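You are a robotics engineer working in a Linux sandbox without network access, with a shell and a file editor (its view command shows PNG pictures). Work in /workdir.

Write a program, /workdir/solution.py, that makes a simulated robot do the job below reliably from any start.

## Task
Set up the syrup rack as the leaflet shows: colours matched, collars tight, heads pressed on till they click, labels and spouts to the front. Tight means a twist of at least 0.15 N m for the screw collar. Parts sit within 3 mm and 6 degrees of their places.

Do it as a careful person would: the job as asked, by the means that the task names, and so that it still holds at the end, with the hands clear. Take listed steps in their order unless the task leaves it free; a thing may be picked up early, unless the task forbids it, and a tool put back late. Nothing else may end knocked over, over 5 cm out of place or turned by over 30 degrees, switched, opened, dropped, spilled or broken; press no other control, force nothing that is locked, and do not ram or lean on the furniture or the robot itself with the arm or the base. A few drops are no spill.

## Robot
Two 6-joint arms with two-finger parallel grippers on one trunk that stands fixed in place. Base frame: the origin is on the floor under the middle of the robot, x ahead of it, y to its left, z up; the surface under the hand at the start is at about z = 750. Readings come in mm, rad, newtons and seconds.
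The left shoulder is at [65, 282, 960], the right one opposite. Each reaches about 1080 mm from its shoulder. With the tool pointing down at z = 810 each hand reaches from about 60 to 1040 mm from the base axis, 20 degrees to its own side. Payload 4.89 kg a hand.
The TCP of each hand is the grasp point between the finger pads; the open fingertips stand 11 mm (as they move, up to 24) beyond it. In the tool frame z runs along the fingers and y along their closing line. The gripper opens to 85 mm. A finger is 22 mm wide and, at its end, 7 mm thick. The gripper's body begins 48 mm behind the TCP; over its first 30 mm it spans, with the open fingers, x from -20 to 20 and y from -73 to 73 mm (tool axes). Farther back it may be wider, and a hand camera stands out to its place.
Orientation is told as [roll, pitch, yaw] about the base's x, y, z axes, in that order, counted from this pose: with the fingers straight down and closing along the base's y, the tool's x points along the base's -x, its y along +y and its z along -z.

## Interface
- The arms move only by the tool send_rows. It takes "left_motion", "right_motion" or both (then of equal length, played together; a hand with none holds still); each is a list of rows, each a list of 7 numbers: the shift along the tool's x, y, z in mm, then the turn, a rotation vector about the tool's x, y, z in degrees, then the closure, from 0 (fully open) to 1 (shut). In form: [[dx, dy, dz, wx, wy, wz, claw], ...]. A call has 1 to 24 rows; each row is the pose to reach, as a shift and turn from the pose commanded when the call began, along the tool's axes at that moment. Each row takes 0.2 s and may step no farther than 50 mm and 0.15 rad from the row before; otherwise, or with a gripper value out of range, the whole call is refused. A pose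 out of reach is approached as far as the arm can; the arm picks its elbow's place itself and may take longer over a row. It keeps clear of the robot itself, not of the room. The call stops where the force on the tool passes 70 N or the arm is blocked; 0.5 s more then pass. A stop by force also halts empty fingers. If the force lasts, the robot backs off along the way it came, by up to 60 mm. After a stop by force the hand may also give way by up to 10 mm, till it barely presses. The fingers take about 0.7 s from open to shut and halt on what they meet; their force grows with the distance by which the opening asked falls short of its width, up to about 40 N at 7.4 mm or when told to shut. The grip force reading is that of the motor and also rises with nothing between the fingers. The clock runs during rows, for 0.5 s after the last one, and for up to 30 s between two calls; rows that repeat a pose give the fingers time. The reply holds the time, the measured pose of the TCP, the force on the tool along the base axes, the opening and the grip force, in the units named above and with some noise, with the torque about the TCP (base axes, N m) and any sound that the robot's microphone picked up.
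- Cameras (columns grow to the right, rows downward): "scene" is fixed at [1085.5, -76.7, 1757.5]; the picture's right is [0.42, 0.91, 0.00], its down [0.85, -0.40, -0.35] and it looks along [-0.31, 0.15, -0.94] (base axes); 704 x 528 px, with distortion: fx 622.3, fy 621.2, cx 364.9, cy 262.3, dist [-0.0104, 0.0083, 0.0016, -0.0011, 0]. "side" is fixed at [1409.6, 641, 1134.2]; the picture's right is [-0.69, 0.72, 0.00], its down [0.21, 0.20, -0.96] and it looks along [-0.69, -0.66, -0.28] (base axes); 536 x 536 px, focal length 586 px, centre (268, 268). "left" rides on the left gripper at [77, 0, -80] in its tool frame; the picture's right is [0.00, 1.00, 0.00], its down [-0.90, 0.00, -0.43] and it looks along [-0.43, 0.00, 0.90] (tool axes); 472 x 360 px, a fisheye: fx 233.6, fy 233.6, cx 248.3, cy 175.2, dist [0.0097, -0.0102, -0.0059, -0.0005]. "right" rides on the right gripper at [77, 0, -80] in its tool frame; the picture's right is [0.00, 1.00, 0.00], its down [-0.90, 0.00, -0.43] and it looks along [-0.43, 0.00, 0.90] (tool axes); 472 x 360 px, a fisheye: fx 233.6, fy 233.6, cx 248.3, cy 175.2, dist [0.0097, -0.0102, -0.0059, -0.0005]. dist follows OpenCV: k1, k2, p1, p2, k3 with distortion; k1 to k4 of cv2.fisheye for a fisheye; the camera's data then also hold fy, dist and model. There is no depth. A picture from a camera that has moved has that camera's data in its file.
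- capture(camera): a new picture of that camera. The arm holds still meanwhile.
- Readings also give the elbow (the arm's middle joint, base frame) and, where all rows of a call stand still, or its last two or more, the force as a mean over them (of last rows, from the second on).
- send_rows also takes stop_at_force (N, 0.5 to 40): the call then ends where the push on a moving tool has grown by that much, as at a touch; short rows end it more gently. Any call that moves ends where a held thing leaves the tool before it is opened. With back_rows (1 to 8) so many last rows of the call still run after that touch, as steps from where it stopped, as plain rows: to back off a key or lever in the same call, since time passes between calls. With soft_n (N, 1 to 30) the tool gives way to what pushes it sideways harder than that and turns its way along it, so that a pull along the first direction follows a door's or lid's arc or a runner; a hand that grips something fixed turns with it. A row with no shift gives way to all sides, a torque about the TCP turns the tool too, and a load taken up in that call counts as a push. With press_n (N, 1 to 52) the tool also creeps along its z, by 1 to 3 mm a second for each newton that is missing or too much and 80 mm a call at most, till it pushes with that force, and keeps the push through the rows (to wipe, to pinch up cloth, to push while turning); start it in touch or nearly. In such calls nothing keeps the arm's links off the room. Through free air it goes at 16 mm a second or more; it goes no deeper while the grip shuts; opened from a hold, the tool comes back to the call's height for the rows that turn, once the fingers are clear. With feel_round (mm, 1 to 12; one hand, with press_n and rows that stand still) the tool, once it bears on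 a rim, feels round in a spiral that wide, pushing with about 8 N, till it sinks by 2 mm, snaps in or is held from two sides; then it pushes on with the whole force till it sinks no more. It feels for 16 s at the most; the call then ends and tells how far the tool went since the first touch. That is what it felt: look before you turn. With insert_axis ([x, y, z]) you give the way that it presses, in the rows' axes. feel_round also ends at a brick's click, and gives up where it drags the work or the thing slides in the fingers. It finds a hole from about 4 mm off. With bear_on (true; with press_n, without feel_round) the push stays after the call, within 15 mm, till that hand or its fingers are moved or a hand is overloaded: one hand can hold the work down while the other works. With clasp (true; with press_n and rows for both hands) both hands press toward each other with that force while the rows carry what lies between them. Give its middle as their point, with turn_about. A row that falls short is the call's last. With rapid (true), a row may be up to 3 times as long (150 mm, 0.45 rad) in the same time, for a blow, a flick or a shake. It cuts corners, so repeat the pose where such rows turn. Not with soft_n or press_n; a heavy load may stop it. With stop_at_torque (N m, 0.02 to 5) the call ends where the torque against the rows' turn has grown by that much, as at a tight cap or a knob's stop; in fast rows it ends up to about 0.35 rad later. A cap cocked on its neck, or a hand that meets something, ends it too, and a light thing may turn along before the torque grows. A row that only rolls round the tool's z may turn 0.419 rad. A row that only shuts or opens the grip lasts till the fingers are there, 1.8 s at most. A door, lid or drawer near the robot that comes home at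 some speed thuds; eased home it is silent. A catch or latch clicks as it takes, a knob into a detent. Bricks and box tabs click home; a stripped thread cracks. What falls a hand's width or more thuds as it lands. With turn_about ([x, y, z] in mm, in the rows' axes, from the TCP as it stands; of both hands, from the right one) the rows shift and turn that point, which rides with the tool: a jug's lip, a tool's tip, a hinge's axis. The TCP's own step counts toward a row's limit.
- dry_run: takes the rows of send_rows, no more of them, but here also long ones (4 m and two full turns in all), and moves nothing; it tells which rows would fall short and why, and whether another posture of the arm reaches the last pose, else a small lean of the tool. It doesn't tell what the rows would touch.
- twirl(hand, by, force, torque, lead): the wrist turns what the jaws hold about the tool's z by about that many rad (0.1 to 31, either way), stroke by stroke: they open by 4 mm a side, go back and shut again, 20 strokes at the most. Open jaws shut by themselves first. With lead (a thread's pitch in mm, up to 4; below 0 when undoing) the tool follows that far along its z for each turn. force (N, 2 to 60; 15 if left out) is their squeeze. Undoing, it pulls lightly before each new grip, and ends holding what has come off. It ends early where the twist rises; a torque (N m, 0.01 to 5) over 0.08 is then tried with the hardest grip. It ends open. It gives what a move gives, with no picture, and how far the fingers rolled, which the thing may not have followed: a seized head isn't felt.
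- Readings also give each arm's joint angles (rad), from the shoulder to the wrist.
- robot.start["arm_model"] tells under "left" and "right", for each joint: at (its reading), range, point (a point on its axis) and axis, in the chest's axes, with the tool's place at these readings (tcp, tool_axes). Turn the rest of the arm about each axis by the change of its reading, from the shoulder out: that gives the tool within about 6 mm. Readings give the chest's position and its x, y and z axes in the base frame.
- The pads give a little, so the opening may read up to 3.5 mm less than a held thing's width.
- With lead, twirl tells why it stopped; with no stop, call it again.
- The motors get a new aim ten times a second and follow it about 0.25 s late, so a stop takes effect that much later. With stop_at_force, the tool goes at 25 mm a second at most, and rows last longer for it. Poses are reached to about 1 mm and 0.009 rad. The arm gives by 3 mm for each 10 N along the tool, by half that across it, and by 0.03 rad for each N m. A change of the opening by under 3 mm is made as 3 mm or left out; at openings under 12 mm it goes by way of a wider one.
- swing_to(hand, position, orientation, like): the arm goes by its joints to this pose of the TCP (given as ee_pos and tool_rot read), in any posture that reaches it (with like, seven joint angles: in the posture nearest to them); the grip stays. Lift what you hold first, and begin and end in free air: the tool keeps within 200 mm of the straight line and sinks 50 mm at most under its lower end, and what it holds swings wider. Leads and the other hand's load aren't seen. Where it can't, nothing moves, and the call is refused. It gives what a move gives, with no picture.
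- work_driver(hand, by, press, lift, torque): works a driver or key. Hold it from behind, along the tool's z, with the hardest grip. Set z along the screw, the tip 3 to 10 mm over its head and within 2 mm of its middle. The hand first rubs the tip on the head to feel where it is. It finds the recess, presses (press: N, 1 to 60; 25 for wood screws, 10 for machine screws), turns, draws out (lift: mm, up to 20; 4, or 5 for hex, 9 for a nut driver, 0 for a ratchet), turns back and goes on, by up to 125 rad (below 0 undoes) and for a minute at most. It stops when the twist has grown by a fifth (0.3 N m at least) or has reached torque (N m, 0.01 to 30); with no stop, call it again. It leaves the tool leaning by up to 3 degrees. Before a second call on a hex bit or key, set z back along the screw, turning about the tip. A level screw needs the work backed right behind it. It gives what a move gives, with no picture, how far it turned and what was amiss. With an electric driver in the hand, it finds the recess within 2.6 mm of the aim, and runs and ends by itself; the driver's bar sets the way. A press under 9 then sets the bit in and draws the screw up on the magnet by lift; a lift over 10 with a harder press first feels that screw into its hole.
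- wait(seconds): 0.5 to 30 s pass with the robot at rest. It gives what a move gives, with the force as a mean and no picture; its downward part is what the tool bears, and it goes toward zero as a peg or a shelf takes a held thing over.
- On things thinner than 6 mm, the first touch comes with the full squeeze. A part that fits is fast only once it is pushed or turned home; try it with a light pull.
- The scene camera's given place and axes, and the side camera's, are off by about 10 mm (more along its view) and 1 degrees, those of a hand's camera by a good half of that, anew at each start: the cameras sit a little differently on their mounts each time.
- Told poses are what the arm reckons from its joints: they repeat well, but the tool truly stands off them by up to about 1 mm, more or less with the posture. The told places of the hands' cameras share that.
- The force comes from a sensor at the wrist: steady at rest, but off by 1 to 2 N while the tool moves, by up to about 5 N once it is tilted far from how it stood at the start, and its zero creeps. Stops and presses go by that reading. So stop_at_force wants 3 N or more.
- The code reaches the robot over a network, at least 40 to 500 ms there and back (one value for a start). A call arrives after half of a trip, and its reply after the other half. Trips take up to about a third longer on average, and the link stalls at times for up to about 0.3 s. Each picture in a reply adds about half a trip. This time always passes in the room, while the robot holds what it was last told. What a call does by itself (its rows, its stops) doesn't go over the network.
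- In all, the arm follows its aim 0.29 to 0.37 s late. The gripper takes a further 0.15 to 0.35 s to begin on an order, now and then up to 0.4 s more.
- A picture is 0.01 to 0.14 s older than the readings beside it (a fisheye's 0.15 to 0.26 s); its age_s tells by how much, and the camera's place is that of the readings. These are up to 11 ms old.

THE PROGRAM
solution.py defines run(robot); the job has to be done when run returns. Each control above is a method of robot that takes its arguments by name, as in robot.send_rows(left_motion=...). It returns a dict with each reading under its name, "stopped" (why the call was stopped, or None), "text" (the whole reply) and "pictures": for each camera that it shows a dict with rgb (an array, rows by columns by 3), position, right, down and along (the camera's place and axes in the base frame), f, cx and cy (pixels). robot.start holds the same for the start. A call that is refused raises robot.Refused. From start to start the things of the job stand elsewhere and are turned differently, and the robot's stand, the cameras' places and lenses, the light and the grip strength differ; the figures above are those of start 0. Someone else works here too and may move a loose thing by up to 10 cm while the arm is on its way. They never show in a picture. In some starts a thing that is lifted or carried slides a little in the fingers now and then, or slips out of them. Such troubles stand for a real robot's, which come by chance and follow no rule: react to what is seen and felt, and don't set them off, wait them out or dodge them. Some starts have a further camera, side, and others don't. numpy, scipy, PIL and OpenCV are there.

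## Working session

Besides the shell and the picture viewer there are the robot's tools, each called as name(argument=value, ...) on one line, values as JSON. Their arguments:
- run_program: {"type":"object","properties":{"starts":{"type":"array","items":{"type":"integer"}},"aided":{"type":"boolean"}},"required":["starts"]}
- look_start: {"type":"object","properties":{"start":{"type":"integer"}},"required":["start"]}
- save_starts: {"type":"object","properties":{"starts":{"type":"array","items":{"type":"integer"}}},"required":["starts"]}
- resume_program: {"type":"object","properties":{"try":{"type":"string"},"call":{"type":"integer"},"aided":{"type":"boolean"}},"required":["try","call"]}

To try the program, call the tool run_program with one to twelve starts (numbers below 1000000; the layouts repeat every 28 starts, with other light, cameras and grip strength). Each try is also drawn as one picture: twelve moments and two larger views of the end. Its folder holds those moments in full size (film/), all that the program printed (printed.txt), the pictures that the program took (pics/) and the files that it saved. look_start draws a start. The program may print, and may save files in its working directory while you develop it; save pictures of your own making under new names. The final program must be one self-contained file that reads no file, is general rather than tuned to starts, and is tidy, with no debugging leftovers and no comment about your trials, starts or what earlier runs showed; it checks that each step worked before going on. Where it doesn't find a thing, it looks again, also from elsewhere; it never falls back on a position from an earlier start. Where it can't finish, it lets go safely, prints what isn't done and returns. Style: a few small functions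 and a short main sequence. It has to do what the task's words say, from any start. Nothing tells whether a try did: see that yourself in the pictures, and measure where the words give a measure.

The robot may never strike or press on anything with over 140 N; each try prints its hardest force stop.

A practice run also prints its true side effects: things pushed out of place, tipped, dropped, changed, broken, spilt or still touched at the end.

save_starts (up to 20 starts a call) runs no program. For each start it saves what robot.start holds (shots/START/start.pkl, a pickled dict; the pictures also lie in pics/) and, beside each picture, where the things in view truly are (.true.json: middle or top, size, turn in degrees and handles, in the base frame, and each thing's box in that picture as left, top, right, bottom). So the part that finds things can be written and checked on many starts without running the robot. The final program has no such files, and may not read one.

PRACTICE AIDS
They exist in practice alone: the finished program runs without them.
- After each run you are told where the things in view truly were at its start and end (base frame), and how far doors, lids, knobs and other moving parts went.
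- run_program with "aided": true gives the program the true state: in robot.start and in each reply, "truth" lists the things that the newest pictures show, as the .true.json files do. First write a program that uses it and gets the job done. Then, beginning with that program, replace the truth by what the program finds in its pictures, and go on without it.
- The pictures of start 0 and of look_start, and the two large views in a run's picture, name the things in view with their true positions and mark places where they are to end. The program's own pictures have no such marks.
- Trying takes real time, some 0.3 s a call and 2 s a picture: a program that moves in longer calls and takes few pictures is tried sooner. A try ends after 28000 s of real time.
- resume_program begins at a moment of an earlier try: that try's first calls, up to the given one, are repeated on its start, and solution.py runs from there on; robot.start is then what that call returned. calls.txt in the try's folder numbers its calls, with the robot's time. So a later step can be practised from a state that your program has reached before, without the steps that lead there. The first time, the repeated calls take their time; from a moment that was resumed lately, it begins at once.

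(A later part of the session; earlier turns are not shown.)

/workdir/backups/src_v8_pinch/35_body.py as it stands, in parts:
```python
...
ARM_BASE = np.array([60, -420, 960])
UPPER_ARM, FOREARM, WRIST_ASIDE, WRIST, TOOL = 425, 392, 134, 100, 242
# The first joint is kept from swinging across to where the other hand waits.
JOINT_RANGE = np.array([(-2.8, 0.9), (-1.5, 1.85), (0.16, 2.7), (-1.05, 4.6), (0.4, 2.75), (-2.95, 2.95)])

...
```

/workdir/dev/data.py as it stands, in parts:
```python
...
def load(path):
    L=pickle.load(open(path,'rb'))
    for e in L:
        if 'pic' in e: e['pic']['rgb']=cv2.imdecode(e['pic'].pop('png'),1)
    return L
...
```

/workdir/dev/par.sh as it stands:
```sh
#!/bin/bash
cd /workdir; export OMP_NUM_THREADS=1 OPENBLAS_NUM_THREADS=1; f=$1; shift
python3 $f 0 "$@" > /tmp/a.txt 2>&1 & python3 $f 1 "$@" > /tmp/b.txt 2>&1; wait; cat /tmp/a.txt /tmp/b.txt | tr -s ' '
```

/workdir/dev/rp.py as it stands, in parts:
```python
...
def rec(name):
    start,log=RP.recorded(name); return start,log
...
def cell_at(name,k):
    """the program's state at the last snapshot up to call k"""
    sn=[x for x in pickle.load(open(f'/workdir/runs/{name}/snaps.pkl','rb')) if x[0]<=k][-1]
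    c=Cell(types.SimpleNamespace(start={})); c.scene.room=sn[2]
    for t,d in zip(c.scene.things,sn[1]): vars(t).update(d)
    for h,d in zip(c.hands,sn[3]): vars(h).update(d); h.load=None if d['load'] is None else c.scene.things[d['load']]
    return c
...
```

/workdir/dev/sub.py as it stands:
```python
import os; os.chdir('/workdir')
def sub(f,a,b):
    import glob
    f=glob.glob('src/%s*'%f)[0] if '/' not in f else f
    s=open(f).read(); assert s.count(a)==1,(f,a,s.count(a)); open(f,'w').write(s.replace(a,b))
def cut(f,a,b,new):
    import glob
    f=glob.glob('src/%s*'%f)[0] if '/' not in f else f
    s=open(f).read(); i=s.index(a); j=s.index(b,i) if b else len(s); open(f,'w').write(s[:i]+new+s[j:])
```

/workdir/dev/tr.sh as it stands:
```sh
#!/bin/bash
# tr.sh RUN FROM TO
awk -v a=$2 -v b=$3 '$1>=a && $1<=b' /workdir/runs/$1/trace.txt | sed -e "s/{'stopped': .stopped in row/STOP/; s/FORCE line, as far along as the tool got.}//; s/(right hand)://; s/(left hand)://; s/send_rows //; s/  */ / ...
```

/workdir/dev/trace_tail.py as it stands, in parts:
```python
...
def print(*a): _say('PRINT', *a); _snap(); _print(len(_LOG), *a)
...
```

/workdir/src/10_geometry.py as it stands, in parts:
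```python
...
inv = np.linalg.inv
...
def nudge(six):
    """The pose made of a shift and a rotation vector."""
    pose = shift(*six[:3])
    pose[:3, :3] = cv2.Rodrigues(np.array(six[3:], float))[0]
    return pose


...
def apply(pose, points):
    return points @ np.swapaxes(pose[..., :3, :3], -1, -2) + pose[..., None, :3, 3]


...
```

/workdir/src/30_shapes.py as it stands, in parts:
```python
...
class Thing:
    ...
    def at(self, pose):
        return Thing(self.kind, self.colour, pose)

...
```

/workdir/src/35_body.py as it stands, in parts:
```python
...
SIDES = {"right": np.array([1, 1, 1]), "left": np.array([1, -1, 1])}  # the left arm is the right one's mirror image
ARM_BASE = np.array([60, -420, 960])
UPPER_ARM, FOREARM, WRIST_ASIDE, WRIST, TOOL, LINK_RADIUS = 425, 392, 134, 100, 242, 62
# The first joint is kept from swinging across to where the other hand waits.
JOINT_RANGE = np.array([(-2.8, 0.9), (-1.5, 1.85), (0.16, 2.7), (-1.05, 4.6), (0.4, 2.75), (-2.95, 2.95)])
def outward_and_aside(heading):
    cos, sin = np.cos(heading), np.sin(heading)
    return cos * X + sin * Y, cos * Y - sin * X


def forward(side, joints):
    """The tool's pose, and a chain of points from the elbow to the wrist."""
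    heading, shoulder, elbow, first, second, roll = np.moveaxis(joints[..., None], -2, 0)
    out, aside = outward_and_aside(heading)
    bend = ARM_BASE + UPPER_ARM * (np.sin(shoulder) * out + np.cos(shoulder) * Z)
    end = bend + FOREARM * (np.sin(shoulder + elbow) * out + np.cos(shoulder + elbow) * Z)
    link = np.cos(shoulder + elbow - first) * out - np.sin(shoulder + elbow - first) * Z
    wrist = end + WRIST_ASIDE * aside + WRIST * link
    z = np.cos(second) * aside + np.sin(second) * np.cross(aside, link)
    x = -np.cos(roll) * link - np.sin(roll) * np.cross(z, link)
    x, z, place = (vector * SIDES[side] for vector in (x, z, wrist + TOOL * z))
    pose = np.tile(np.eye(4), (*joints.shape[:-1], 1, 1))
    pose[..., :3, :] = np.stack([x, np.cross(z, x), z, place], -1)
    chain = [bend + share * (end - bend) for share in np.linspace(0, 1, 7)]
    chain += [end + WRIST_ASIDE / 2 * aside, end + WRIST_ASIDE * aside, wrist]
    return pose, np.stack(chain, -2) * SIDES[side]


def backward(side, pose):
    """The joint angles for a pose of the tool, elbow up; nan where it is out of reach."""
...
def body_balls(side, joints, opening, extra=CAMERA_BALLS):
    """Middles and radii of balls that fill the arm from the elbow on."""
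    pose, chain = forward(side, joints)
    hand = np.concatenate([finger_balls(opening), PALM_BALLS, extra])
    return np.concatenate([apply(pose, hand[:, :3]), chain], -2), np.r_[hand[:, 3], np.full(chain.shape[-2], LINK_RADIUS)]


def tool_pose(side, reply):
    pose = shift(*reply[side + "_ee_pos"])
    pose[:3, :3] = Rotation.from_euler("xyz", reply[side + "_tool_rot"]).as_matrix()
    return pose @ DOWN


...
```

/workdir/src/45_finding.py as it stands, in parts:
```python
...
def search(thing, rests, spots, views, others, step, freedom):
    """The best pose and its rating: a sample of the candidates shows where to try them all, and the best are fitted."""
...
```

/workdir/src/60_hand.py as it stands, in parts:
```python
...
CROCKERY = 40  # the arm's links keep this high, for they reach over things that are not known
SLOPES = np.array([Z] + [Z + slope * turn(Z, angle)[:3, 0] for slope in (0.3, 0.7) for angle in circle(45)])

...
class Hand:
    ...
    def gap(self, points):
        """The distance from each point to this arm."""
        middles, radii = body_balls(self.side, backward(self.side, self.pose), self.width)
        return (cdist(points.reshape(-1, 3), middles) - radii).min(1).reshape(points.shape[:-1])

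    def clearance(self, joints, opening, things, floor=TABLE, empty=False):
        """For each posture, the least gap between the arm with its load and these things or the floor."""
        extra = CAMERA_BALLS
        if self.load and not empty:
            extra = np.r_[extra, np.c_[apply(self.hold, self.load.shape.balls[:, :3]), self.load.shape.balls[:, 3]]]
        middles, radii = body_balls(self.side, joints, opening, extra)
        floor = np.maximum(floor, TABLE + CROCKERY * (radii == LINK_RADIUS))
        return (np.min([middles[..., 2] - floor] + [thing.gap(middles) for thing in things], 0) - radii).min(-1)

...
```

```bash
cd /workdir && dev/tr.sh 032_start1203 357 394 200; echo; dev/tr.sh 032_start1205 254 263 200; echo; dev/tr.sh 032_start1203 620 630 220; echo; dev/tr.sh 032_start1205 755 773 200; cat dev/lw.py | head -30
```

```text
357 * {} [810.2, 416.5, 813.0] F [3.5, -0.1, 1.2] T [-0.15, 0.17, 0.35] w 54.1 {'the left upper arm leant on something, up to 40 N': ''}
357 move_aside -> True
357 take collar -> (770.0 485.0 760.0 h120.0 t0.0) UNSURE err[-72. 207. -13.] h-59.0 t90
357 PRINT Setback: the collar has to be taken anew.
357 fit_collar orange
358 * {} [778.9, 517.9, 987.0] F [2.1, 1.1, -0.5] T [-0.09, 0.25, 0.11] w 54.1 {'the left upper arm leant on something, up to 39 N': ''}
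367 locate board -> (724.4 257.8 755.9 h-1.3 t0.0) 0.74 (724.4 257.8 755.9 h-1.3 t0.0) 
367 adopt board (724.4 257.8 755.9 h-1.3 t0.0) -> (724.4 257.8 755.9 h-1.3 t0.0) 
367 find board -> (724.4 257.8 755.9 h-1.3 t0.0) 
367 locate collar True -> (769.0 484.7 760.0 h121.5 t0.0) 0.51 (770.0 485.0 760.0 h120.0 t0.0) UNSURE err[0. 0. 0.] h-3.0 t0
367 adopt collar (769.0 484.7 760.0 h121.5 t0.0) -> (769.0 484.7 760.0 h121.3 t0.0) err[-1. -0.3 0. ] h-3.0 t0
367 put_on_collar collar orange
367 plan collar -> left (-0.0 -0.0 17.0 h-165.0 t180.0) (692.7 -1.4 891.5 h-57.8 t0.0) (769.0 484.7 760.0 h121.3 t0.0) err[-1. -0.3 0. ] h-3.0 t0
369 confirm [collar+0] -> 0.47 (768.5 483.9 760.0 h121.3 t0.0) err[-1.5 -1.1 0. ] h-3.0 t0
374 fetch collar -> left (768.7 484.1 794.4 h120.9 t0.3) err[-1.3 -0.9 34.4] h-3.0 t0
374 take collar -> left (692.7 -1.4 891.5 h-57.8 t0.0) (768.7 484.1 794.4 h120.9 t0.3) err[-1.3 -0.9 34.4] h-3.0 t0
376 !! MOVED leaflet [440. 0. 883.] -> [437. -2. 883.] yaw 90.0 91.0 tilt 0 0
377 confirm [orange flask+1] -> 0.55 (692.9 -1.1 905.5 h-57.6 t0.0) err[-0.1 -0.1 -0.5] h44.0 t0
380 lower left (692.9 -1.1 891.5 h-57.8 t0.0) 66 5.50 -> 4.88 (692.7 -0.8 896.4 h-58.2 t0.2) err[ 37.7 -61.8 4.4] h49.0 t0
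383 confirm [orange flask+2] -> 0.51 (692.2 -0.7 896.5 h-56.2 t0.0) err[-0.8 -0.7 0.5] h179.0 t0
383 fit_collar orange
383 tighten_collar collar orange
385 confirm [orange flask+2] -> 0.50 (692.0 -0.9 896.5 h-56.3 t0.0) err[-1. -0.9 0.5] h179.0 t0
387 * twirl {'hand': 'left', 'by': 18, 'force': 20, 'torque': 0.28, 'lead': 3} [691.8, -1.2, 910.8] F [0.1, 1.2, -0.6] T [-0.18, -0.01, 0.02] w 51.2 {'stopped': 'the twist at the wrist rose to the tor
390 confirm [orange flask+2] -> 0.41 (692.2 -0.3 891.5 h-58.8 t0.0) err[-0.8 -0.3 -0.5] h-18.0 t0
390 fit_collar orange
390 fit_collar -> True
390 fit_collar green
390 put_on_collar collar green
390 plan collar -> left (-0.0 0.0 17.0 h105.0 t180.0) (731.6 -60.9 891.5 h-57.8 t0.0) (826.4 199.5 766.0 h5.9 t0.0) err[6.4 3.5 0. ] h76.0 t0
393 confirm [collar+0] -> 0.93 (820.2 195.5 766.0 h5.9 t0.0) err[ 0.2 -0.5 0. ] h76.0 t0
393 fetch collar -> (820.2 195.5 766.0 h5.9 t0.0) err[ 0.2 -0.5 0. ] h76.0 t0
393 take collar -> (820.2 195.5 766.0 h5.9 t0.0) err[ 0.2 -0.5 0. ] h76.0 t0
393 PRINT Setback: the collar has shifted.
393 fit_collar green
393 put_on_collar collar green
393 plan collar -> left (0.0 0.0 17.0 h90.0 t180.0) (731.6 -60.9 891.5 h-57.8 t0.0) (820.2 195.5 766.0 h5.9 t0.0) err[ 0.2 -0.5 0. ] h76.0 t0

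254 locate board -> (726.8 259.9 756.0 h-0.3 t0.0) 0.80 (726.9 260.2 756.0 h-0.1 t0.0) 
254 adopt board (726.8 259.9 756.0 h-0.3 t0.0) -> (726.8 259.9 756.0 h-0.3 t0.0) 
254 find board -> (726.8 259.9 756.0 h-0.3 t0.0) 
254 locate collar True -> (776.8 222.1 772.0 h80.3 t90.5) 0.80 (786.9 221.7 773.0 h-101.0 t89.7) UNSURE err[ 8.9 -0.3 -0. ] h78.0 t90
254 adopt collar (776.8 222.1 772.0 h80.3 t90.5) -> (776.8 222.1 772.0 h80.3 t90.5) err[-1.2 0.1 -1. ] h78.0 t90
254 put_on_collar collar cream
254 plan collar -> (776.8 222.1 772.0 h80.3 t90.5) err[-1.2 0.1 -1. ] h78.0 t90
254 fetch collar -> (776.8 222.1 772.0 h80.3 t90.5) err[-1.2 0.1 -1. ] h78.0 t90
254 stand_aside collar
254 move_aside collar
254 plan collar -> (776.8 222.1 772.0 h80.3 t90.5) err[-1.2 0.1 -1. ] h78.0 t90
254 fetch collar -> (776.8 222.1 772.0 h80.3 t90.5) err[-1.2 0.1 -1. ] h78.0 t90
254 plan collar -> (776.8 222.1 772.0 h80.3 t90.5) err[-1.2 0.1 -1. ] h78.0 t90
254 fetch collar -> (776.8 222.1 772.0 h80.3 t90.5) err[-1.2 0.1 -1. ] h78.0 t90
254 move_aside -> False
254 push_free collar
254 push_free -> False
254 push_free orange head
260 !! MOVED orange pump head [754. 184. 768.] -> [806. 99. 762.] yaw 5.0 -98.0 tilt 0 180 in tool [46.5 22.4 8.8] [42.4 46.8 31.3]
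260 * saf5 [792.0, 152.9, 805.2] F [-0.5, 0.6, 1.4] T [-0.11, -0.09, -0.05] w 0.0 STOP 12 the arm was blocked (upper arm on something outside); the commanded pose is now the measured one', 'the right 
262 !! MOVED leaflet [440. 0. 883.] -> [446. -8. 883.] yaw 90.0 91.0 tilt 0 0
263 push_free -> True
263 take collar -> (776.8 222.1 772.0 h80.3 t90.5) err[-1.2 0.1 -1. ] h78.0 t90
263 PRINT Setback: the collar has to be taken anew.
263 fit_collar cream
263 put_on_collar collar cream
263 plan collar -> (776.8 222.1 772.0 h80.3 t90.5) err[-1.2 0.1 -1. ] h78.0 t90
263 fetch collar -> (776.8 222.1 772.0 h80.3 t90.5) err[-1.2 0.1 -1. ] h78.0 t90
263 stand_aside collar
263 move_aside collar
263 plan collar -> (776.8 222.1 772.0 h80.3 t90.5) err[-1.2 0.1 -1. ] h78.0 t90
263 fetch collar -> (776.8 222.1 772.0 h80.3 t90.5) err[-1.2 0.1 -1. ] h78.0 t90
263 plan collar -> left (-17.4 4.7 4.0 h-15.0 t90.0) (795.0 485.0 767.2 h140.3 t90.5) (776.8 222.1 772.0 h80.3 t90.5) err[-1.2 0.1 -1. ] h78.0 t90

623 locate board -> (724.4 257.7 755.8 h-1.4 t0.0) 0.75 (724.4 257.7 755.8 h-1.4 t0.0) 
623 adopt board (724.4 257.7 755.8 h-1.4 t0.0) -> (724.4 257.7 755.8 h-1.4 t0.0) 
623 find board -> (724.4 257.7 755.8 h-1.4 t0.0) 
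623 locate cream head True -> (679.9 337.2 765.7 h40.7 t175.1) 0.31 (751.5 288.8 771.0 h135.1 t44.8) UNSURE err[ 3.7 -5.6 -2.7] h107.0 t76
623 locate cream head True -> (781.2 282.8 768.3 h-115.0 t0.0) 0.19 (751.5 288.8 771.0 h135.1 t44.8) UNSURE err[ 3.7 -5.6 -2.7] h107.0 t76
623 adopt cream head (621.3 363.7 763.7 h173.6 t89.0) -> (621.3 363.7 763.7 h173.6 t89.0) err[-118.4 58.9 -5.8] h107.0 t76
623 put_on_head cream head cream
623 plan cream head -> (621.3 363.7 763.7 h173.6 t89.0) err[-118.4 58.9 -5.8] h107.0 t76
623 fetch cream head -> (621.3 363.7 763.7 h173.6 t89.0) err[-118.4 58.9 -5.8] h107.0 t76
623 stand_aside cream head
623 push_free cream head
627 !! MOVED cream pump head [753. 304. 765.] -> [749. 361. 765.] yaw 107.0 81.0 tilt 76 76
627 !! MOVED orange pump head [737. 188. 768.] -> [683. 264. 768.] yaw 102.0 75.0 tilt 0 0
627 !! MOVED green pump head [738. 258. 768.] -> [715. 326. 768.] yaw 88.0 62.0 tilt 0 0
627 !! MOVED wide draining board [725. 258. 814.] -> [703. 332. 814.] yaw 89.0 62.0 tilt 0 0
630 push_free -> True
630 take cream head -> (662.8 518.2 763.8 h173.6 t89.0) UNSURE err[-76.9 213.5 -5.7] h107.0 t76
630 PRINT Setback: the cream head has to be taken anew.
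630 fit_head cream

755 confirm [green head+0] -> (560.6 348.2 767.7 h-134.7 t177.7) UNSURE err[-2.5 -0.7 -0.8] h-129.0 t180
755 fetch green head -> (560.6 348.2 767.7 h-134.7 t177.7) UNSURE err[-2.5 -0.7 -0.8] h-129.0 t180
755 take green head -> (560.6 348.2 767.7 h-134.7 t177.7) UNSURE err[-2.5 -0.7 -0.8] h-129.0 t180
755 PRINT Setback: the green head is not where it was.
755 fit_head green
765 locate board -> (656.1 293.0 755.9 h4.7 t0.0) 0.75 (655.9 292.9 755.9 h4.6 t0.0) 
765 adopt board (656.1 293.0 755.9 h4.7 t0.0) -> (656.1 293.0 755.9 h4.7 t0.0) 
765 find board -> (656.1 293.0 755.9 h4.7 t0.0) 
765 locate green head True -> (560.8 348.2 767.2 h-136.4 t178.2) 0.63 (560.6 348.2 767.7 h-134.7 t177.7) UNSURE err[-2.5 -0.7 -0.8] h-129.0 t180
765 adopt green head (560.8 348.2 767.2 h-136.4 t178.2) -> (560.8 348.2 767.2 h-136.4 t178.2) err[-2.6 -1. -1.1] h-129.0 t180
765 put_on_head green head green
765 plan green head -> (560.8 348.2 767.2 h-136.4 t178.2) err[-2.6 -1. -1.1] h-129.0 t180
765 fetch green head -> (560.8 348.2 767.2 h-136.4 t178.2) err[-2.6 -1. -1.1] h-129.0 t180
765 stand_aside green head
765 move_aside green head
765 plan green head -> (560.8 348.2 767.2 h-136.4 t178.2) err[-2.6 -1. -1.1] h-129.0 t180
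765 fetch green head -> (560.8 348.2 767.2 h-136.4 t178.2) err[-2.6 -1. -1.1] h-129.0 t180
765 plan green head -> (560.8 348.2 767.2 h-136.4 t178.2) err[-2.6 -1. -1.1] h-129.0 t180
765 fetch green head -> (560.8 348.2 767.2 h-136.4 t178.2) err[-2.6 -1. -1.1] h-129.0 t180
765 plan green head -> (560.8 348.2 767.2 h-136.4 t178.2) err[-2.6 -1. -1.1] h-129.0 t180
765 fetch green head -> (560.8 348.2 767.2 h-136.4 t178.2) err[-2.6 -1. -1.1] h-129.0 t180
765 plan green head -> left (12.9 7.4 -22.8 h30.0 t45.0) (727.9 273.8 768.9 h103.6 t178.2) (560.8 348.2 767.2 h-136.4 t178.2) err[-2.6 -1. -1.1] h-129.0 t180
768 confirm [green head+0] -> 0.00 (560.8 348.2 767.2 h-136.4 t178.2) err[-2.6 -1. -1.1] h-129.0 t180
770 !! MOVED coffee cup [475. 288. 786.] -> [492. 297. 799.] yaw -175.0 -178.0 tilt 2 29 in tool [ 63.3 -38.4 6.4] [ 41.6 -34.1 -23.5]
772 !! MOVED coffee cup [491. 297. 798.] -> [482. 284. 784.] yaw -178.0 -164.0 tilt 28 0 in tool [ 42.8 -33.7 -23.1] [ 60.5 -44.4 53.3]
772 fetch green head -> (560.8 348.2 767.2 h-136.4 t178.2) UNSURE err[-2.6 -1. -1.1] h-129.0 t180
772 take green head -> (560.8 348.2 767.2 h-136.4 t178.2) UNSURE err[-2.6 -1. -1.1] h-129.0 t180
772 PRINT Setback: the fingers did not get the green head.
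772 fit_head green
exec(open('/workdir/dev/rp.py').read())
import glob
for d in sorted(glob.glob('/workdir/runs/018_*')):
    name = os.path.basename(d); st, L = rec(name)
    for i in range(1, len(L)-1):
        n,k,e = L[i]
        if n != 'send_rows': continue
        sd = 'left' if 'left_motion' in k else 'right'
        if k[sd+'_motion'][0][6] == 1 and L[i-1][0]=='send_rows' and abs(L[i-1][2][sd+'_gripper_width']-66) < 0.8:
            T = tool_pose(sd, e); c = cell_at(name, i)
            h = min(c.scene.heads.values(), key=lambda t: length(t.place-T[:3,3]))
            fb = finger_balls(52); low = (apply(T, fb[:,:3])[:,2]-fb[:,3]).min()
            print(name[9:], i+1, 'w', e[sd+'_gripper_width'], '->', L[i+1][2][sd+'_gripper_width'], 'tilt', round(180-tilt_of(T)), 'ytilt', round(np.degrees(np.arcsin(T[2,1]))), 'low %.1f' % low, 'head z %.1f t %d' % (h.place[2], tilt_of(h.pose)), 'F', e[sd+'_wrist_force'], 'tip in tool', apply(inv(T)@h.pose, np.array([[0,-39.5,9.],[0,12.25,8]])).round(1).tolist())
```

```bash
cd /workdir && grep -l -E 'leant|blocked' runs/0[123]*/trace.txt | wc -l; ls -d runs/0[123]*/ | wc -l; cat > dev/t31.py <<'EOF'
exec(open('/workdir/dev/rp.py').read())
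import re
for f in sorted(glob.glob('/workdir/runs/0[123]*/trace.txt')):
    tx=open(f).read()
    if not re.search('leant|blocked',tx): continue
    name=os.path.basename(os.path.dirname(f))
    if name<'018': continue
    st,L=rec(name)
    for i,(n,k,e) in enumerate(L):
        s=[x for x in e if 'leant' in x]+[e['stopped']]*('blocked' in str(e.get('stopped')))
        if s and 'left_ee_pos' in e:
            sd='left' if 'left_motion' in k else 'right'
            print(name,i+1,s[0][:62],np.round(e[sd+'_ee_pos']),'J',backward(sd,tool_pose(sd,e)).round(2),'elbow',np.round(e[sd+'_elbow']))
EOF
python3 dev/t31.py; grep -h -i -E 'leant' runs/027*/calls.txt runs/031*/calls.txt | head
```

```text
13
159
018_start116 882 the right upper arm leant on something, up to 18 N [736. 159. 865.] J [ 0.57  1.29  0.19  1.41  1.62 -2.04] elbow [ 400. -193. 1076.]
018_start116 883 the right forearm leant on something, up to 11 N [ 743.  -70. 1016.] J [ 0.3   0.68  0.97  1.64  1.57 -0.57] elbow [ 313. -334. 1290.]
018_start118 415 the right upper arm leant on something, up to 21 N [735. 159. 876.] J [ 0.53  1.29  0.16  1.36  1.46 -2.11] elbow [ 409. -208. 1078.]
018_start120 436 the left forearm leant on something, up to 77 N [754. 550. 787.] J [-0.61  0.94  1.96  3.77  0.87  2.64] elbow [ 346.  610. 1210.]
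018_start120 542 the left forearm leant on something, up to 76 N [754. 550. 787.] J [-0.6   0.94  1.96  3.77  0.88  2.64] elbow [ 346.  609. 1211.]
018_start129 175 the left upper arm leant on something, up to 28 N [882. 136. 868.] J [0.19 1.26 0.22 1.35 1.62 1.8 ] elbow [ 457.  336. 1087.]
018_start129 176 the left upper arm leant on something, up to 13 N [ 813.  108. 1024.] J [0.24 0.89 0.57 1.4  1.6  0.24] elbow [ 380.  336. 1227.]
021_start155 434 the left forearm leant on something, up to 4 N [677. 519. 812.] J [-0.67  0.81  2.21  3.8   0.77  2.5 ] elbow [ 306.  607. 1252.]
021_start159 64 the right upper arm leant on something, up to 45 N [ 839. -129.  860.] J [0.24 1.24 0.28 1.25 1.72 2.79] elbow [ 449. -318. 1096.]
021_start159 66 the right upper arm leant on something, up to 45 N [ 835. -130.  837.] J [0.24 1.22 0.38 1.32 1.72 2.8 ] elbow [ 446. -318. 1106.]
021_start159 67 the right upper arm leant on something, up to 7 N [ 822. -144.  784.] J [0.23 1.17 0.62 1.51 1.72 2.77] elbow [ 440. -326. 1126.]
025_start1027 84 the right upper arm leant on something, up to 19 N [ 839. -125.  864.] J [0.25 1.23 0.3  1.27 1.75 2.82] elbow [ 446. -313. 1103.]
025_start1027 86 the right upper arm leant on something, up to 18 N [ 836. -128.  847.] J [0.25 1.2  0.39 1.34 1.75 2.81] elbow [ 443. -315. 1112.]
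030_start1110 603 the left forearm leant on something, up to 22 N [765. 500. 776.] J [-0.53  0.97  1.94  3.78  0.87  2.64] elbow [ 365.  593. 1200.]
030_start1110 605 the left forearm leant on something, up to 5 N [703. 520. 812.] J [-0.64  0.83  2.14  3.77  0.79  2.54] elbow [ 316.  602. 1246.]
030_start1122 1832 the left upper arm leant on something, up to 20 N [881. 115. 932.] J [0.31 1.23 0.18 1.36 1.96 1.72] elbow [ 440.  292. 1100.]
030_start1122 1834 the left upper arm leant on something, up to 20 N [ 488.  522. 1150.] J [-0.52 -0.16  1.7   1.54  1.62 -0.33] elbow [   4.  380. 1379.]
032_start1203 357 the left upper arm leant on something, up to 40 N [810. 416. 813.] J [ 0.06  1.28  0.49  1.01  2.38 -0.65] elbow [ 467.  389. 1079.]
032_start1203 358 the left upper arm leant on something, up to 39 N [779. 518. 987.] J [-0.28  0.97  0.49  0.98  1.7  -2.28] elbow [ 399.  509. 1201.]
032_start1204 594 the right upper arm leant on something, up to 33 N [ 790. -448.  813.] J [-0.01  1.4   0.22  0.75  2.26 -0.5 ] elbow [ 479. -418. 1033.]
032_start1204 677 the left forearm leant on something, up to 15 N [702. -39. 781.] J [ 0.41  0.86  1.37  2.39  1.44 -0.11] elbow [ 351.  286. 1239.]
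032_start1204 678 the left forearm leant on something, up to 8 N [732.  13. 781.] J [ 0.33  0.85  1.37  2.38  1.43 -0.19] elbow [ 360.  310. 1240.]
032_start1205 260 the right upper arm leant on something, up to 72 N [792. 153. 805.] J [ 0.47  1.24  0.51  1.85  1.39 -2.14] elbow [ 414. -231. 1099.]
```

```bash
cd /workdir && cat > dev/t32.py <<'EOF'
exec(open('/workdir/dev/rp.py').read())
import re
def upper(side,j):
    out,aside=outward_and_aside(j[0]); d=np.sin(j[1])*out+np.cos(j[1])*Z
    return np.array([ARM_BASE+s*UPPER_ARM*d+WRIST_ASIDE*aside for s in (0.7,0.85,1)])*SIDES[side]
names=[os.path.basename(os.path.dirname(f)) for f in sorted(glob.glob('/workdir/runs/0[123]*/snaps.pkl'))]
for name in [n for n in names if n>='018'][int(sys.argv[1])::2]:
    st,L=rec(name); c=cell_at(name,60); lf=c.scene.leaflet
    if lf.pose is None: print(name,'no leaflet'); continue
    rows=[]
    for i,(n,k,e) in enumerate(L):
        if n!='send_rows': continue
        sd='left' if 'left_motion' in k else 'right'
        j=backward(sd,tool_pose(sd,e))
        if np.isnan(j).any(): continue
        g=(lf.gap(upper(sd,j))-LINK_RADIUS).min(); lean=any('upper arm leant' in x for x in e)
        if g<8 or lean: rows.append('%d:%.0f%s'%(i+1,g,'*'*lean))
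    if rows: print(name,*rows[:30],flush=True)
EOF
dev/par.sh dev/t32.py
```

```text
018_start116 882:24*
018_start118 415:23*
032_start1204 594:18*
018_start129 175:31* 176:141*
021_start159 64:10* 66:17* 67:34*
025_start1027 84:16* 86:24*
030_start1122 1832:19* 1834:240*
032_start1203 357:16* 358:135*
032_start1205 260:30*
```

```bash
cd /workdir && sed -i 's/if g<8 or lean/if g<42 or lean/' dev/t32.py && dev/par.sh dev/t32.py | cut -c1-220; grep -h -A12 '"leaflet"' shots/0/pics/*scene*.true.json 2>/dev/null | head -40; ls shots | head -3
```

```text
018_start113 44:29 51:40 185:40 250:31 314:39 378:37 442:30 506:30 570:35 634:40 1094:31 1162:28 1229:34
018_start116 882:24*
018_start118 118:32 379:40 381:34 386:36 415:23*
018_start121 444:36 534:30 551:37 674:30 675:35 676:36 677:34 678:35 709:37
018_start128 65:40 66:41 511:31 514:31 515:31 516:31 517:31 518:31 519:32
018_start130 52:42 58:31 623:29 702:34 773:36
021_start114 232:31 245:40 246:40 247:40 248:40 437:34 438:35
021_start129 99:28 101:28 103:41
021_start142 474:39 475:36 477:38 692:39 724:33 725:33
021_start150 376:36 378:35 379:34 380:31 381:31 382:37 394:35 396:31 397:32 398:33 399:32 400:32 401:38 689:36 690:35 691:36 692:37
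021_start155 44:39 416:28
025_start1001 348:36 349:34 350:37 351:37
025_start1018 95:40 97:33 98:34 99:34 100:32 101:32 102:38 302:39 303:41 304:40 305:40
025_start1023 44:38
025_start1029 51:31 53:34 331:36 332:36 333:35 334:35
025_start1049 1230:29 1231:28 1379:25 1380:27 1458:35 1459:35 1538:25
026_start1003 136:37 143:28
026_start1023 44:37 358:31 364:40 365:41
026_start1057 364:37 365:38 366:39 367:40
030_start1104 108:41 112:37 113:37 226:39 233:34 239:37 240:35 241:36 242:37
030_start1108 66:40 67:40
030_start1110 52:41 54:41 56:41 57:41 129:39 132:39 133:40 134:41 135:41 141:40 142:40 157:32 159:39 229:40 230:40
030_start1116 1251:35 1285:34
030_start1121 44:39 51:37
032_start1200 249:32 251:30 252:31 253:33 254:33
032_start1202 103:34 125:40 136:41 198:32 200:33 205:31 208:41 209:33 210:33 257:39 259:33 260:30 261:37 262:37 263:30 644:39 645:39 840:38 842:34
032_start1204 594:18*
018_start114 615:36 616:36
018_start117 302:35 304:32 310:39 424:38 425:39 426:38 427:39
018_start120 189:38 190:38 191:38 293:35 294:35 295:35 381:29 382:29 384:41 386:41 421:37 422:37 447:39 448:39 502:31 504:30 505:38 506:37 507:38 508:38 553:38 554:39 768:30 773:40
018_start125 297:31
018_start129 99:32 100:33 101:30 102:30 175:31* 176:141* 212:39 213:39
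018_start136 196:34 199:34 200:34 201:34 202:42
021_start128 147:37 149:35 239:32 240:32
021_start143 1406:41 1408:39 1412:34 1413:41
021_start147 195:35 196:35
021_start159 64:10* 66:17* 67:34* 68:34 69:36 70:36
025_start1003 127:42 128:42
025_start1013 284:35 286:35 291:30
025_start1027 84:16* 86:24* 87:39 88:40 89:42 90:42
025_start1052 65:41 66:41 1625:37 1626:34
026_start150 127:38 129:32 130:33 131:33 132:33 133:39 329:34 330:38 331:36 332:36 333:36
028_start2004 66:42 67:42
030_start1102 96:40 98:35 99:34 100:33 101:33 102:38 348:41 349:40 350:38 351:38 365:29
030_start1109 74:37 75:37 106:37
030_start1122 1005:31 1116:31 1169:31 1170:31 1232:31 1287:31 1340:31 1341:32 1407:41 1408:41 1482:31 1483:31 1587:31 1588:31 1608:32 1671:33 1738:42 1827:29 1832:19* 1834:240*
032_start1201 44:32 502:33 505:36 506:36 507:35 508:35 542:31 556:41
032_start1203 288:35 357:16* 358:135* 728:30 730:23 731:23 827:41 828:39 830:41 831:42 982:35 983:35 985:36 988:31
032_start1205 44:40 51:39 201:35 236:35 252:36 253:36 258:41 260:30* 261:38 262:32 263:32 555:31
{"time_s": 0.0, "things": [{"name": "syrup rack", "centre": [838.0, -17.0, 768.0], "size": [230.0, 86.0, 36.0], "yaw": 161.0, "tilt": 0, "foot_top_z": [750.0, 786.0], "box": [300, 241, 365, 385]}, {"name": "vanilla flask", "centre": [895.0, -273.0, 825.0], "size": [50.0, 50.0, 138.0], "yaw": 0.0, "tilt": 0, "foot_top_z": [756.0, 894.0], "box": [158, 381, 216, 430]}, {"name": "cream pump", "centre": [745.0, 260.0, 840.0], "size": [26.0, 26.0, 160.0], "yaw": 90.0, "tilt": 0, "foot_top_z": [760.0, 920.0], "box": [452, 158, 473, 204]}, {"name": "caramel flask", "centre": [638.0, -237.0, 817.0], "size": [50.0, 50.0, 138.0], "yaw": 85.0, "tilt": 41, "foot_top_z": [748.0, 885.0], "box": [131, 208, 187, 294]}, {"name": "orange pump",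 "centre": [745.0, 332.0, 840.0], "size": [26.0, 26.0, 160.0], "yaw": 90.0, "tilt": 0, "foot_top_z": [760.0, 920.0], "box": [489, 141, 512, 189]}, {"name": "mint flask", "centre": [809.0, -236.0, 825.0], "size": [50.0, 50.0, 138.0], "yaw": 16.0, "tilt": 0, "foot_top_z": [756.0, 894.0], "box": [162, 316, 221, 371]}, {"name": "green pump", "centre": [745.0, 188.0, 840.0], "size": [26.0, 26.0, 160.0], "yaw": 90.0, "tilt": 0, "foot_top_z": [760.0, 920.0], "box": [416, 176, 432, 220]}, {"name": "screw collar", "centre": [915.0, 188.0, 766.0], "size": [35.0, 35.0, 20.0], "yaw": 90.0, "tilt": 0, "foot_top_z": [756.0, 776.0], "box": [452, 291, 474, 315]}, {"name": "cream pump head", "centre": [844.0, 332.0, 768.0], "size": [25.0, 53.0, 25.0], "yaw": 90.0, "tilt": 0, "foot_top_z": [756.0, 781.0], "box": [507, 217, 528, 247]}, {"name": "screw collar", "centre": [915.0, 260.0, 766.0], "size": [35.0, 35.0, 20.0], "yaw": 90.0, "tilt": 0, "foot_top_z": [756.0, 776.0], "box": [490, 275, 512, 297]}, {"name": "orange pump head", "centre": [844.0, 188.0, 768.0], "size": [25.0, 53.0, 25.0], "yaw": 90.0, "tilt": 0, "foot_top_z": [756.0, 781.0], "box": [433, 250, 453, 280]}, {"name": "screw collar", "centre": [915.0, 332.0, 766.0], "size": [35.0, 35.0, 20.0], "yaw": 90.0, "tilt": 0, "foot_top_z": [756.0, 776.0], "box": [526, 258, 550, 281]}, {"name": "green pump head", "centre": [844.0, 260.0, 768.0], "size": [25.0, 53.0, 25.0], "yaw": 90.0, "tilt": 0, "foot_top_z": [756.0, 781.0], "box": [471, 233, 491, 263]}, {"name": "coffee cup", "centre": [520.0, 289.0, 784.0], "size": [133.0, 104.0, 69.0], "yaw": 178.0, "tilt": 0, "foot_top_z": [750.0, 819.0], "box": [391, 57, 448, 122]}, {"name": "leaflet", "centre": [546.0, -7.0, 883.0], "size": [420.0, 193.0, 265.0], "yaw": 89.0, "tilt": 0, "foot_top_z":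 [750.0, 1015.0], "box": [100, 8, 400, 257]}, {"name": "wide draining board", "centre": [830.0, 260.0, 814.0], "size": [230.0, 250.0, 128.0], "yaw": 90.0, "tilt": 0, "foot_top_z": [750.0, 878.0], "box": [387, 140, 568, 336]}]}
0
1
10
```

View /workdir/start0/pics/000_side.png

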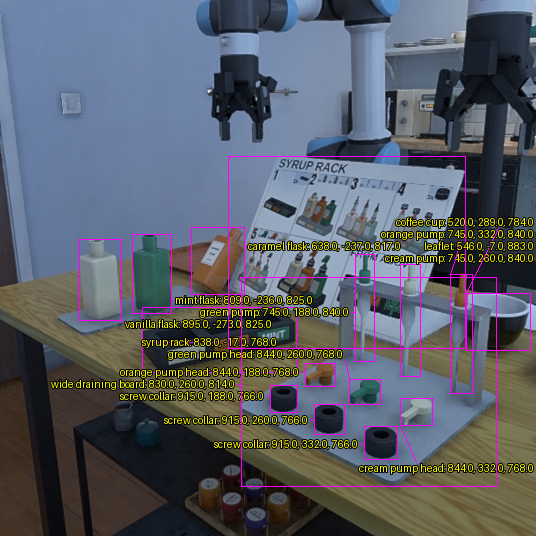

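```bash
cd /workdir && cat > dev/t33.py <<'EOF'
exec(open('/workdir/dev/rp.py').read())
names=[os.path.basename(os.path.dirname(f)) for f in sorted(glob.glob('/workdir/runs/0[123]*/snaps.pkl'))]
out=[]
for name in [n for n in names if n>='018'][int(sys.argv[1])::2]:
    st,L=rec(name); c=cell_at(name,60); lf=c.scene.leaflet
    tr=[t for e in L for t in (e[2].get('truth') or []) if t['name']=='leaflet'][:1]
    last={s:tool_pose(s,st) for s in SIDES}; moved=False
    for i,(n,k,e) in enumerate(L):
        if 'left_ee_pos' not in e: continue
        if n=='send_rows':
            sd='left' if 'left_motion' in k else 'right'
            rows=np.array(k[sd+'_motion']); P=np.array([last[sd]@nudge(np.r_[r[:3],np.radians(r[3:6])]) for r in rows])
            if e['stopped']: P=tool_pose(sd,e)[None]
            J=backward(sd,P); J=J[~np.isnan(J).any(1)]
            lean=any('upper arm leant' in x for x in e)
            if len(J) and (J[:,1].max()>0.95) and not moved: out.append((name,i+1,sd,J[:,:3],lf.pose,tr,lean))
            moved|=lean
        last={s:tool_pose(s,e) for s in SIDES}
pickle.dump(out,open(f'/workdir/cache/lean{sys.argv[1]}.pkl','wb')); print(len(out))
EOF
dev/par.sh dev/t33.py; cat > dev/t34.py <<'EOF'
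exec(open('/workdir/dev/rp.py').read())
D=pickle.load(open('cache/lean0.pkl','rb'))+pickle.load(open('cache/lean1.pkl','rb'))
print('leaflet est - true', np.array([d[4][:3,3]-d[5][0]['centre'] for d in D if d[5]][::60]).std(0), np.array([d[4][:3,3]-d[5][0]['centre'] for d in D if d[5]][::60]).mean(0))
lean=np.array([d[6] for d in D])
idx=np.concatenate([[k]*len(d[3]) for k,d in enumerate(D)]); J=np.concatenate([d[3] for d in D]); M=np.array([SIDES[d[2]] for d in D])[idx]; I=np.array([inv(d[4]) for d in D])[idx]
lf=Thing('leaflet','pale',np.eye(4)); part=lf.shape.solids[0]
out,aside=outward_and_aside(J[:,:1]); dd=np.sin(J[:,1:2])*out+np.cos(J[:,1:2])*Z
def gaps(s,a):
    p=(ARM_BASE+s*dd+a*aside)*M; q=np.einsum('nij,nj->ni',I[:,:3,:3],p)+I[:,:3,3]
    g=part.gap(apply(inv(part.at),q)); r=np.full(len(D),999.); np.minimum.at(r,idx,g); return r
for ss in ([425],[445],[465],[425,380,335,290],[445,400,355,310]):
  for aa in ([100],[134],[160],[185],[134,170]):
    g=np.min([gaps(s,a) for s in ss for a in aa],0)
    print(ss,aa,'leaned',np.sort(g[lean]).round(),'clear',np.sort(g[~lean])[:8].round())
EOF
python3 dev/t34.py
```

```text
2515
2002
leaflet est - true [0.81 1.1  0.  ] [21.7   0.2  -1.59]
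[425] [100] leaned [ 75.  76.  89.  91.  95.  97. 114. 114. 133.] clear [ 98.  99.  99. 101. 101. 101. 102. 105.]
[425] [134] leaned [ 81.  85.  86.  88.  92.  92.  93.  95. 113.] clear [ 93.  93.  95.  99.  99. 102. 103. 103.]
[425] [160] leaned [ 57.  82.  85.  91.  94.  94.  96.  97. 102.] clear [ 90.  90.  92.  96.  98. 100. 103. 103.]
[425] [185] leaned [ 36.  79.  84.  89.  94.  97. 102. 104. 106.] clear [92. 92. 93. 95. 97. 98. 98. 98.]
[425] [134, 170] leaned [48. 80. 85. 85. 86. 90. 92. 94. 99.] clear [ 91.  91.  92.  97.  97.  98. 100. 100.]
[445] [100] leaned [ 74.  75.  94. 106. 109. 109. 115. 118. 147.] clear [103. 103. 104. 104. 106. 106. 106. 106.]
[445] [134] leaned [ 81.  82.  82.  95.  97. 101. 105. 105. 129.] clear [ 96.  96.  97. 102. 105. 105. 106. 107.]
[445] [160] leaned [ 59.  87.  88.  90.  97.  98. 102. 103. 119.] clear [ 93.  93.  94.  99. 102. 102. 102. 102.]
[445] [185] leaned [ 40.  83.  95.  96.  98. 100. 101. 102. 115.] clear [ 94.  94.  95.  98.  99.  99.  99. 100.]
[445] [134, 170] leaned [ 51.  81.  82.  85.  95.  97. 101. 103. 117.] clear [ 93.  93.  94.  99. 100. 100. 100. 100.]
[465] [100] leaned [ 77.  78. 103. 119. 122. 123. 124. 124. 162.] clear [104. 104. 106. 111. 112. 112. 114. 114.]
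[465] [134] leaned [ 80.  81.  89. 101. 105. 116. 118. 119. 146.] clear [102. 102. 104. 108. 110. 110. 111. 111.]
[465] [160] leaned [ 67.  85.  86.  95. 101. 113. 115. 116. 137.] clear [ 99.  99. 101. 101. 102. 102. 102. 105.]
[465] [185] leaned [ 51.  92.  92.  93. 102. 109. 113. 113. 134.] clear [ 98.  99.  99.  99.  99.  99. 100. 101.]
[465] [134, 170] leaned [ 60.  80.  81.  93. 101. 111. 114. 115. 136.] clear [ 99.  99.  99. 100. 100. 100. 101. 102.]
[425, 380, 335, 290] [100] leaned [ 68.  74.  75.  76.  81.  89. 102. 114. 114.] clear [ 97.  98.  98.  99. 100. 100. 100. 102.]
[425, 380, 335, 290] [134] leaned [68. 73. 75. 81. 83. 85. 86. 92. 93.] clear [86. 91. 92. 92. 93. 93. 93. 93.]
[425, 380, 335, 290] [160] leaned [55. 57. 70. 77. 82. 86. 94. 96. 97.] clear [85. 86. 86. 86. 86. 86. 86. 87.]
[425, 380, 335, 290] [185] leaned [ 36.  45.  71.  79.  79.  90. 102. 104. 106.] clear [73. 74. 75. 75. 76. 76. 76. 76.]
[425, 380, 335, 290] [134, 170] leaned [48. 49. 68. 75. 80. 83. 85. 86. 92.] clear [80. 80. 81. 81. 81. 81. 82. 84.]
[445, 400, 355, 310] [100] leaned [ 66.  72.  74.  75.  81.  87. 103. 115. 115.] clear [ 96.  96.  97.  98.  98.  98.  99. 102.]
[445, 400, 355, 310] [134] leaned [68. 74. 76. 81. 82. 82. 86. 94. 94.] clear [88. 92. 93. 94. 94. 95. 96. 96.]
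[445, 400, 355, 310] [160] leaned [57. 59. 71. 79. 83. 87. 88. 90. 97.] clear [88. 90. 91. 92. 92. 92. 92. 92.]
[445, 400, 355, 310] [185] leaned [ 40.  48.  74.  80.  81.  89.  96.  98. 101.] clear [74. 76. 82. 82. 83. 83. 83. 83.]
[445, 400, 355, 310] [134, 170] leaned [51. 52. 68. 76. 81. 81. 82. 86. 94.] clear [83. 87. 87. 88. 88. 88. 88. 88.]
```

```bash
cd /workdir && cat > /tmp/e.py <<'EOF'
exec(open('/workdir/dev/sub.py').read())
sub('35','''UPPER_ARM, FOREARM, WRIST_ASIDE, WRIST, TOOL, LINK_RADIUS = 425, 392, 134, 100, 242, 62
''','''UPPER_ARM, FOREARM, WRIST_ASIDE, WRIST, TOOL = 425, 392, 134, 100, 242
LINK_RADII = np.repeat([93, 62], [4, 10])  # of balls along the upper arm, and from the elbow to the wrist
''')
sub('35','''a chain of points from the elbow to the wrist."""''','''a chain of points along the arm's links."""''')
sub('35','''    chain = [bend + share * (end - bend) for share in np.linspace(0, 1, 7)]
''','''    chain = [ARM_BASE + share * (bend - ARM_BASE) + WRIST_ASIDE * aside for share in np.linspace(0.7, 1, 4)]
    chain += [bend + share * (end - bend) for share in np.linspace(0, 1, 7)]
''')
sub('35','''that fill the arm from the elbow on."""''','''that fill the arm and its hand."""''')
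sub('35','''np.r_[hand[:, 3], np.full(chain.shape[-2], LINK_RADIUS)]''','''np.r_[hand[:, 3], LINK_RADII]''')
sub('60','''(radii == LINK_RADIUS)''','''(radii >= LINK_RADII.min())''')
sub('60','''for slope in (0.3, 0.7) for''','''for slope in (0.3, 0.7, 1.5) for''')
EOF
python3 /tmp/e.py; grep -n LINK_RAD src/*.py dev/*.py | grep -v t3[0-9]; cat dev/dry.py; cat dev/mc2.py
```

```text
src/35_body.py:7:LINK_RADII = np.repeat([93, 62], [4, 10])  # of balls along the upper arm, and from the elbow to the wrist
src/35_body.py:78:    return np.concatenate([apply(pose, hand[:, :3]), chain], -2), np.r_[hand[:, 3], LINK_RADII]
src/60_hand.py:110:        floor = np.maximum(floor, TABLE + CROCKERY * (radii >= LINK_RADII.min()))
# kinematic stand-in: tests plans and routes only
exec(open('/workdir/dev/env.py').read())
import traceback
POSE={}; W={}; STAT={}
Hand.pose=property(lambda h:POSE[h.side]); Hand.width=property(lambda h:W[h.side]); Hand.push=0
def send(h,poses,**o):
    for a,b in zip([h.pose]+list(poses),poses):
        d=six_of(inv(a)@b); assert length(d[:3])<50 and length(d[3:])<0.15,('step',d)
    J=backward(h.side,np.array(poses)); STAT['rows']+=len(poses)+5
    g=h.clearance(J,h.width,[t for t in h.scene.besides(h.load) if length(t.place-STAT.get('at',0))>1])
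    if joint_room(J).min()<-0.06: STAT['log'].append('limit %.2f %s'%(joint_room(J).min(),np.nan_to_num(np.minimum(J-JOINT_RANGE[:,0],JOINT_RANGE[:,1]-J),nan=-1).min(0).argmin()))
    if STAT.get('travel') and g.min()<3: STAT['log'].append('gap %.0f'%g.min())
    POSE[h.side]=poses[-1]; W[h.side]=h.opening or STAT['w']; h.reply={'stopped':None,'text':'','heard':'snap' if o.get('stop_at_force')==40 else ''}; h.mind_load(); return False
Hand.send=send; Hand.look=lambda h:None
_tr=Hand.travel
def tr(h,p): STAT['travel']=1; _tr(h,p); STAT['travel']=0
Hand.travel=tr
confirm=lambda *a,**k:1; sight_head=lambda *a,**k:1; refit=lambda *a:(np.eye(4),1)
_plan=plan
def plan(c,t,G,C,*a):
    r=_plan(c,t,G,C,*a)
    if r:
        h,m,g,goal=r; STAT['h']=h; STAT['w']=m.widths[0]+3; lean=180-tilt_of(g); pl=180-tilt_of(t.pose@g)
        if lean>1 or pl>1 or t.kind=='rack': STAT['log'].append('%s:%s %.0f>%.0f%s'%(h.side[0],str(t).replace(' ','_'),pl,lean,' ANY'*(m is not BY_TOP[t.kind])+' LYING'*int(tilt_of(goal)>10)))
    return r
def lower(h,goal,start,beyond=4):
    h.settle_at(shift(z=start)@goal@inv(h.hold)); h.glide(goal@inv(h.hold)); return 11 if start==26 else 0
_co=close_on
def close_on(h,t,m,g,goal): STAT['w']=m.widths[0]+3; _co(h,t,m,g,goal)
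_pp=plan_push
def plan_push(c,t):
    t0=time.time(); r=_pp(c,t)
    if r: STAT['w']=0; STAT['log'].append('%s:PUSH %s %s lean %.0f (%.0fs)'%(r[0].side[0],r[3][0].kind,r[2][:2].round(),180-tilt_of(r[1]),time.time()-t0))
    return r
def know(c,t):
    for o in c.scene.things: o.sure=True
Cell.know=know; Cell.get_to_know=lambda c:True
def dry(poses,room):
    POSE.update(right=shift(577,-234,1120)@DOWN,left=shift(659,309,1130)@DOWN); W.update(left=85,right=85); STAT.update(rows=0,log=[])
    i=Cell.__init__
    def init(c,r):
        i(c,r); c.scene.room=room; STAT['cell']=c
        for t,p in zip(c.scene.things,poses): t.pose=p; t.sure=True
    Cell.__init__=init
    try: run(types.SimpleNamespace(start={},Refused=KeyError,twirl=lambda **k:{'stopped':'twist','fingers rolled':9}))
    finally: Cell.__init__=i
if __name__=='__main__':
  for s in ([int(a) for a in sys.argv[2:]] or sorted(surveys()))[int(sys.argv[1])::2]:
    poses,room=pickle.load(open(f'cache/found{s}.pkl','rb')); t0=time.time()
    print=lambda *a:STAT['log'].append('PRINT '+' '.join(map(str,a)))
    dry(poses,room); del print
    print(s,'%.0fs'%(time.time()-t0),'rows',STAT['rows'],'rack',length(STAT['cell'].scene.rack.place-poses[2][:3,3]).round(),*dict.fromkeys(STAT['log']),sep=' | ',flush=True)
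# a small part dropped somewhere along its carry: mc2.py PART FROM TO KIND
__name__='x'; _argv=None
import sys; _argv=sys.argv; sys.argv=sys.argv[:1]
exec(open('/workdir/dev/mc.py').read()); sys.argv=_argv
_sd=set_down
def set_down(h,goal):
    t=h.load; _sd(h,goal)
    if t.kind=='head' and 60<tilt_of(goal)<120:
        rs=resting(t.shape,turns(circle(3),[84],(13,167))); r=rs[(rs*goal)[:,:3,:3].sum((1,2)).argmax()]
        low=apply(goal,t.shape.edges[:,0])[:,2].min(); t.pose=shift(*goal[:2,3],low)@r
def case(seed,kind):
    s,poses,room,_=layout(seed,''); R=np.random.default_rng(seed+999)
    POSE.update(right=shift(420,-520,1130)@DOWN,left=shift(420,520,1130)@DOWN); W.update(left=85,right=85); STAT.update(rows=0,log=[])
    c=Cell(types.SimpleNamespace(start={},Refused=KeyError,twirl=lambda **k:{'stopped':'twist'})); sc=c.scene; sc.room=room
    for t,p in zip(sc.things,poses): t.pose=p; t.sure=True
    for col in COLOURS: sc.flasks[col].pose=pocket(sc,col); sc.flasks[col].home=True
    if reach_shortfall(sc.rack.pose)>10:
        P,_=rack_places(types.SimpleNamespace(rack=sc.rack,room_at=sc.room_at,besides=lambda r:[t for t in sc.besides(r) if t.kind!='flask']))
        if len(P): sc.rack.pose=P[0]
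    for col in COLOURS: sc.flasks[col].pose=pocket(sc,col)
    k=R.integers(3); col=COLOURS[k]
    for g in ('pump','collar','head'):
        for j,cc in enumerate(COLOURS):
            if g==kind and j>=k: break
            t=getattr(sc,g+'s')[cc]; t.pose=seat(sc,t,cc); t.home=True; t.fast=g!='pump'
        if g==kind: break
    t=getattr(sc,kind+'s')[col]; a,b=t.place[:2].copy(),seat(sc,t,col)[:2,3]
    ways={'pump':turns([0],[85]),'collar':turns([0],[90,180,180]),'head':turns([0],[84],(13,167))+turns([0],[180,0])}[kind]
    rest=resting(t.shape,ways)[R.integers(len(ways))]
    for _ in range(500):
        xy=a+(b-a)*np.clip(R.uniform(-0.4,1.2),0,1)+R.normal(0,45,2)
        rel=apply(inv(sc.board.pose),np.r_[xy,TABLE][None])[0]; on=abs(rel[0])<125 and abs(rel[1])<115
        p=shift(*xy,TABLE+MAT*on)@turn(Z,R.uniform(0,360))@rest
        if clear(sc,t,p,1) and sc.room_at(p[:3,3])+on>0: break
    t.pose=p
    return c,t,col
if len(sys.argv)>3:
  kind=sys.argv[4]
  for seed in (range(int(sys.argv[2]),int(sys.argv[3])) if sys.argv[2]!='=' else eval(sys.argv[3]))[int(sys.argv[1])::2]:
    c,t,col=case(seed,kind); t0=time.time(); tag='tilt %3.0f board %s rack %s'%(tilt_of(t.pose),apply(inv(c.scene.board.pose),t.place[None])[0,:2].round(),apply(inv(c.scene.rack.pose),t.place[None])[0,:2].round())
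    print=lambda *a:STAT['log'].append('PRINT '+' '.join(map(str,a)))
    ok=False; seen=[]
    for _ in range(12):
        try:
            if {'head':fit_head,'collar':fit_collar,'pump':insert_pump}[kind](c,col): ok=True; break
        except Trouble as e:
            if 'free grip' in str(e): seen.append('NOGRIP'); break
            if 'anew' not in str(e): seen.append(str(e))
    del print
    print(seed,'OK  ' if ok else 'FAIL','%.0fs'%(time.time()-t0),tag,*dict.fromkeys(seen),'|',*[x for x in STAT['log'] if ':' in x or x.startswith(('gap','limit'))],flush=True)
```

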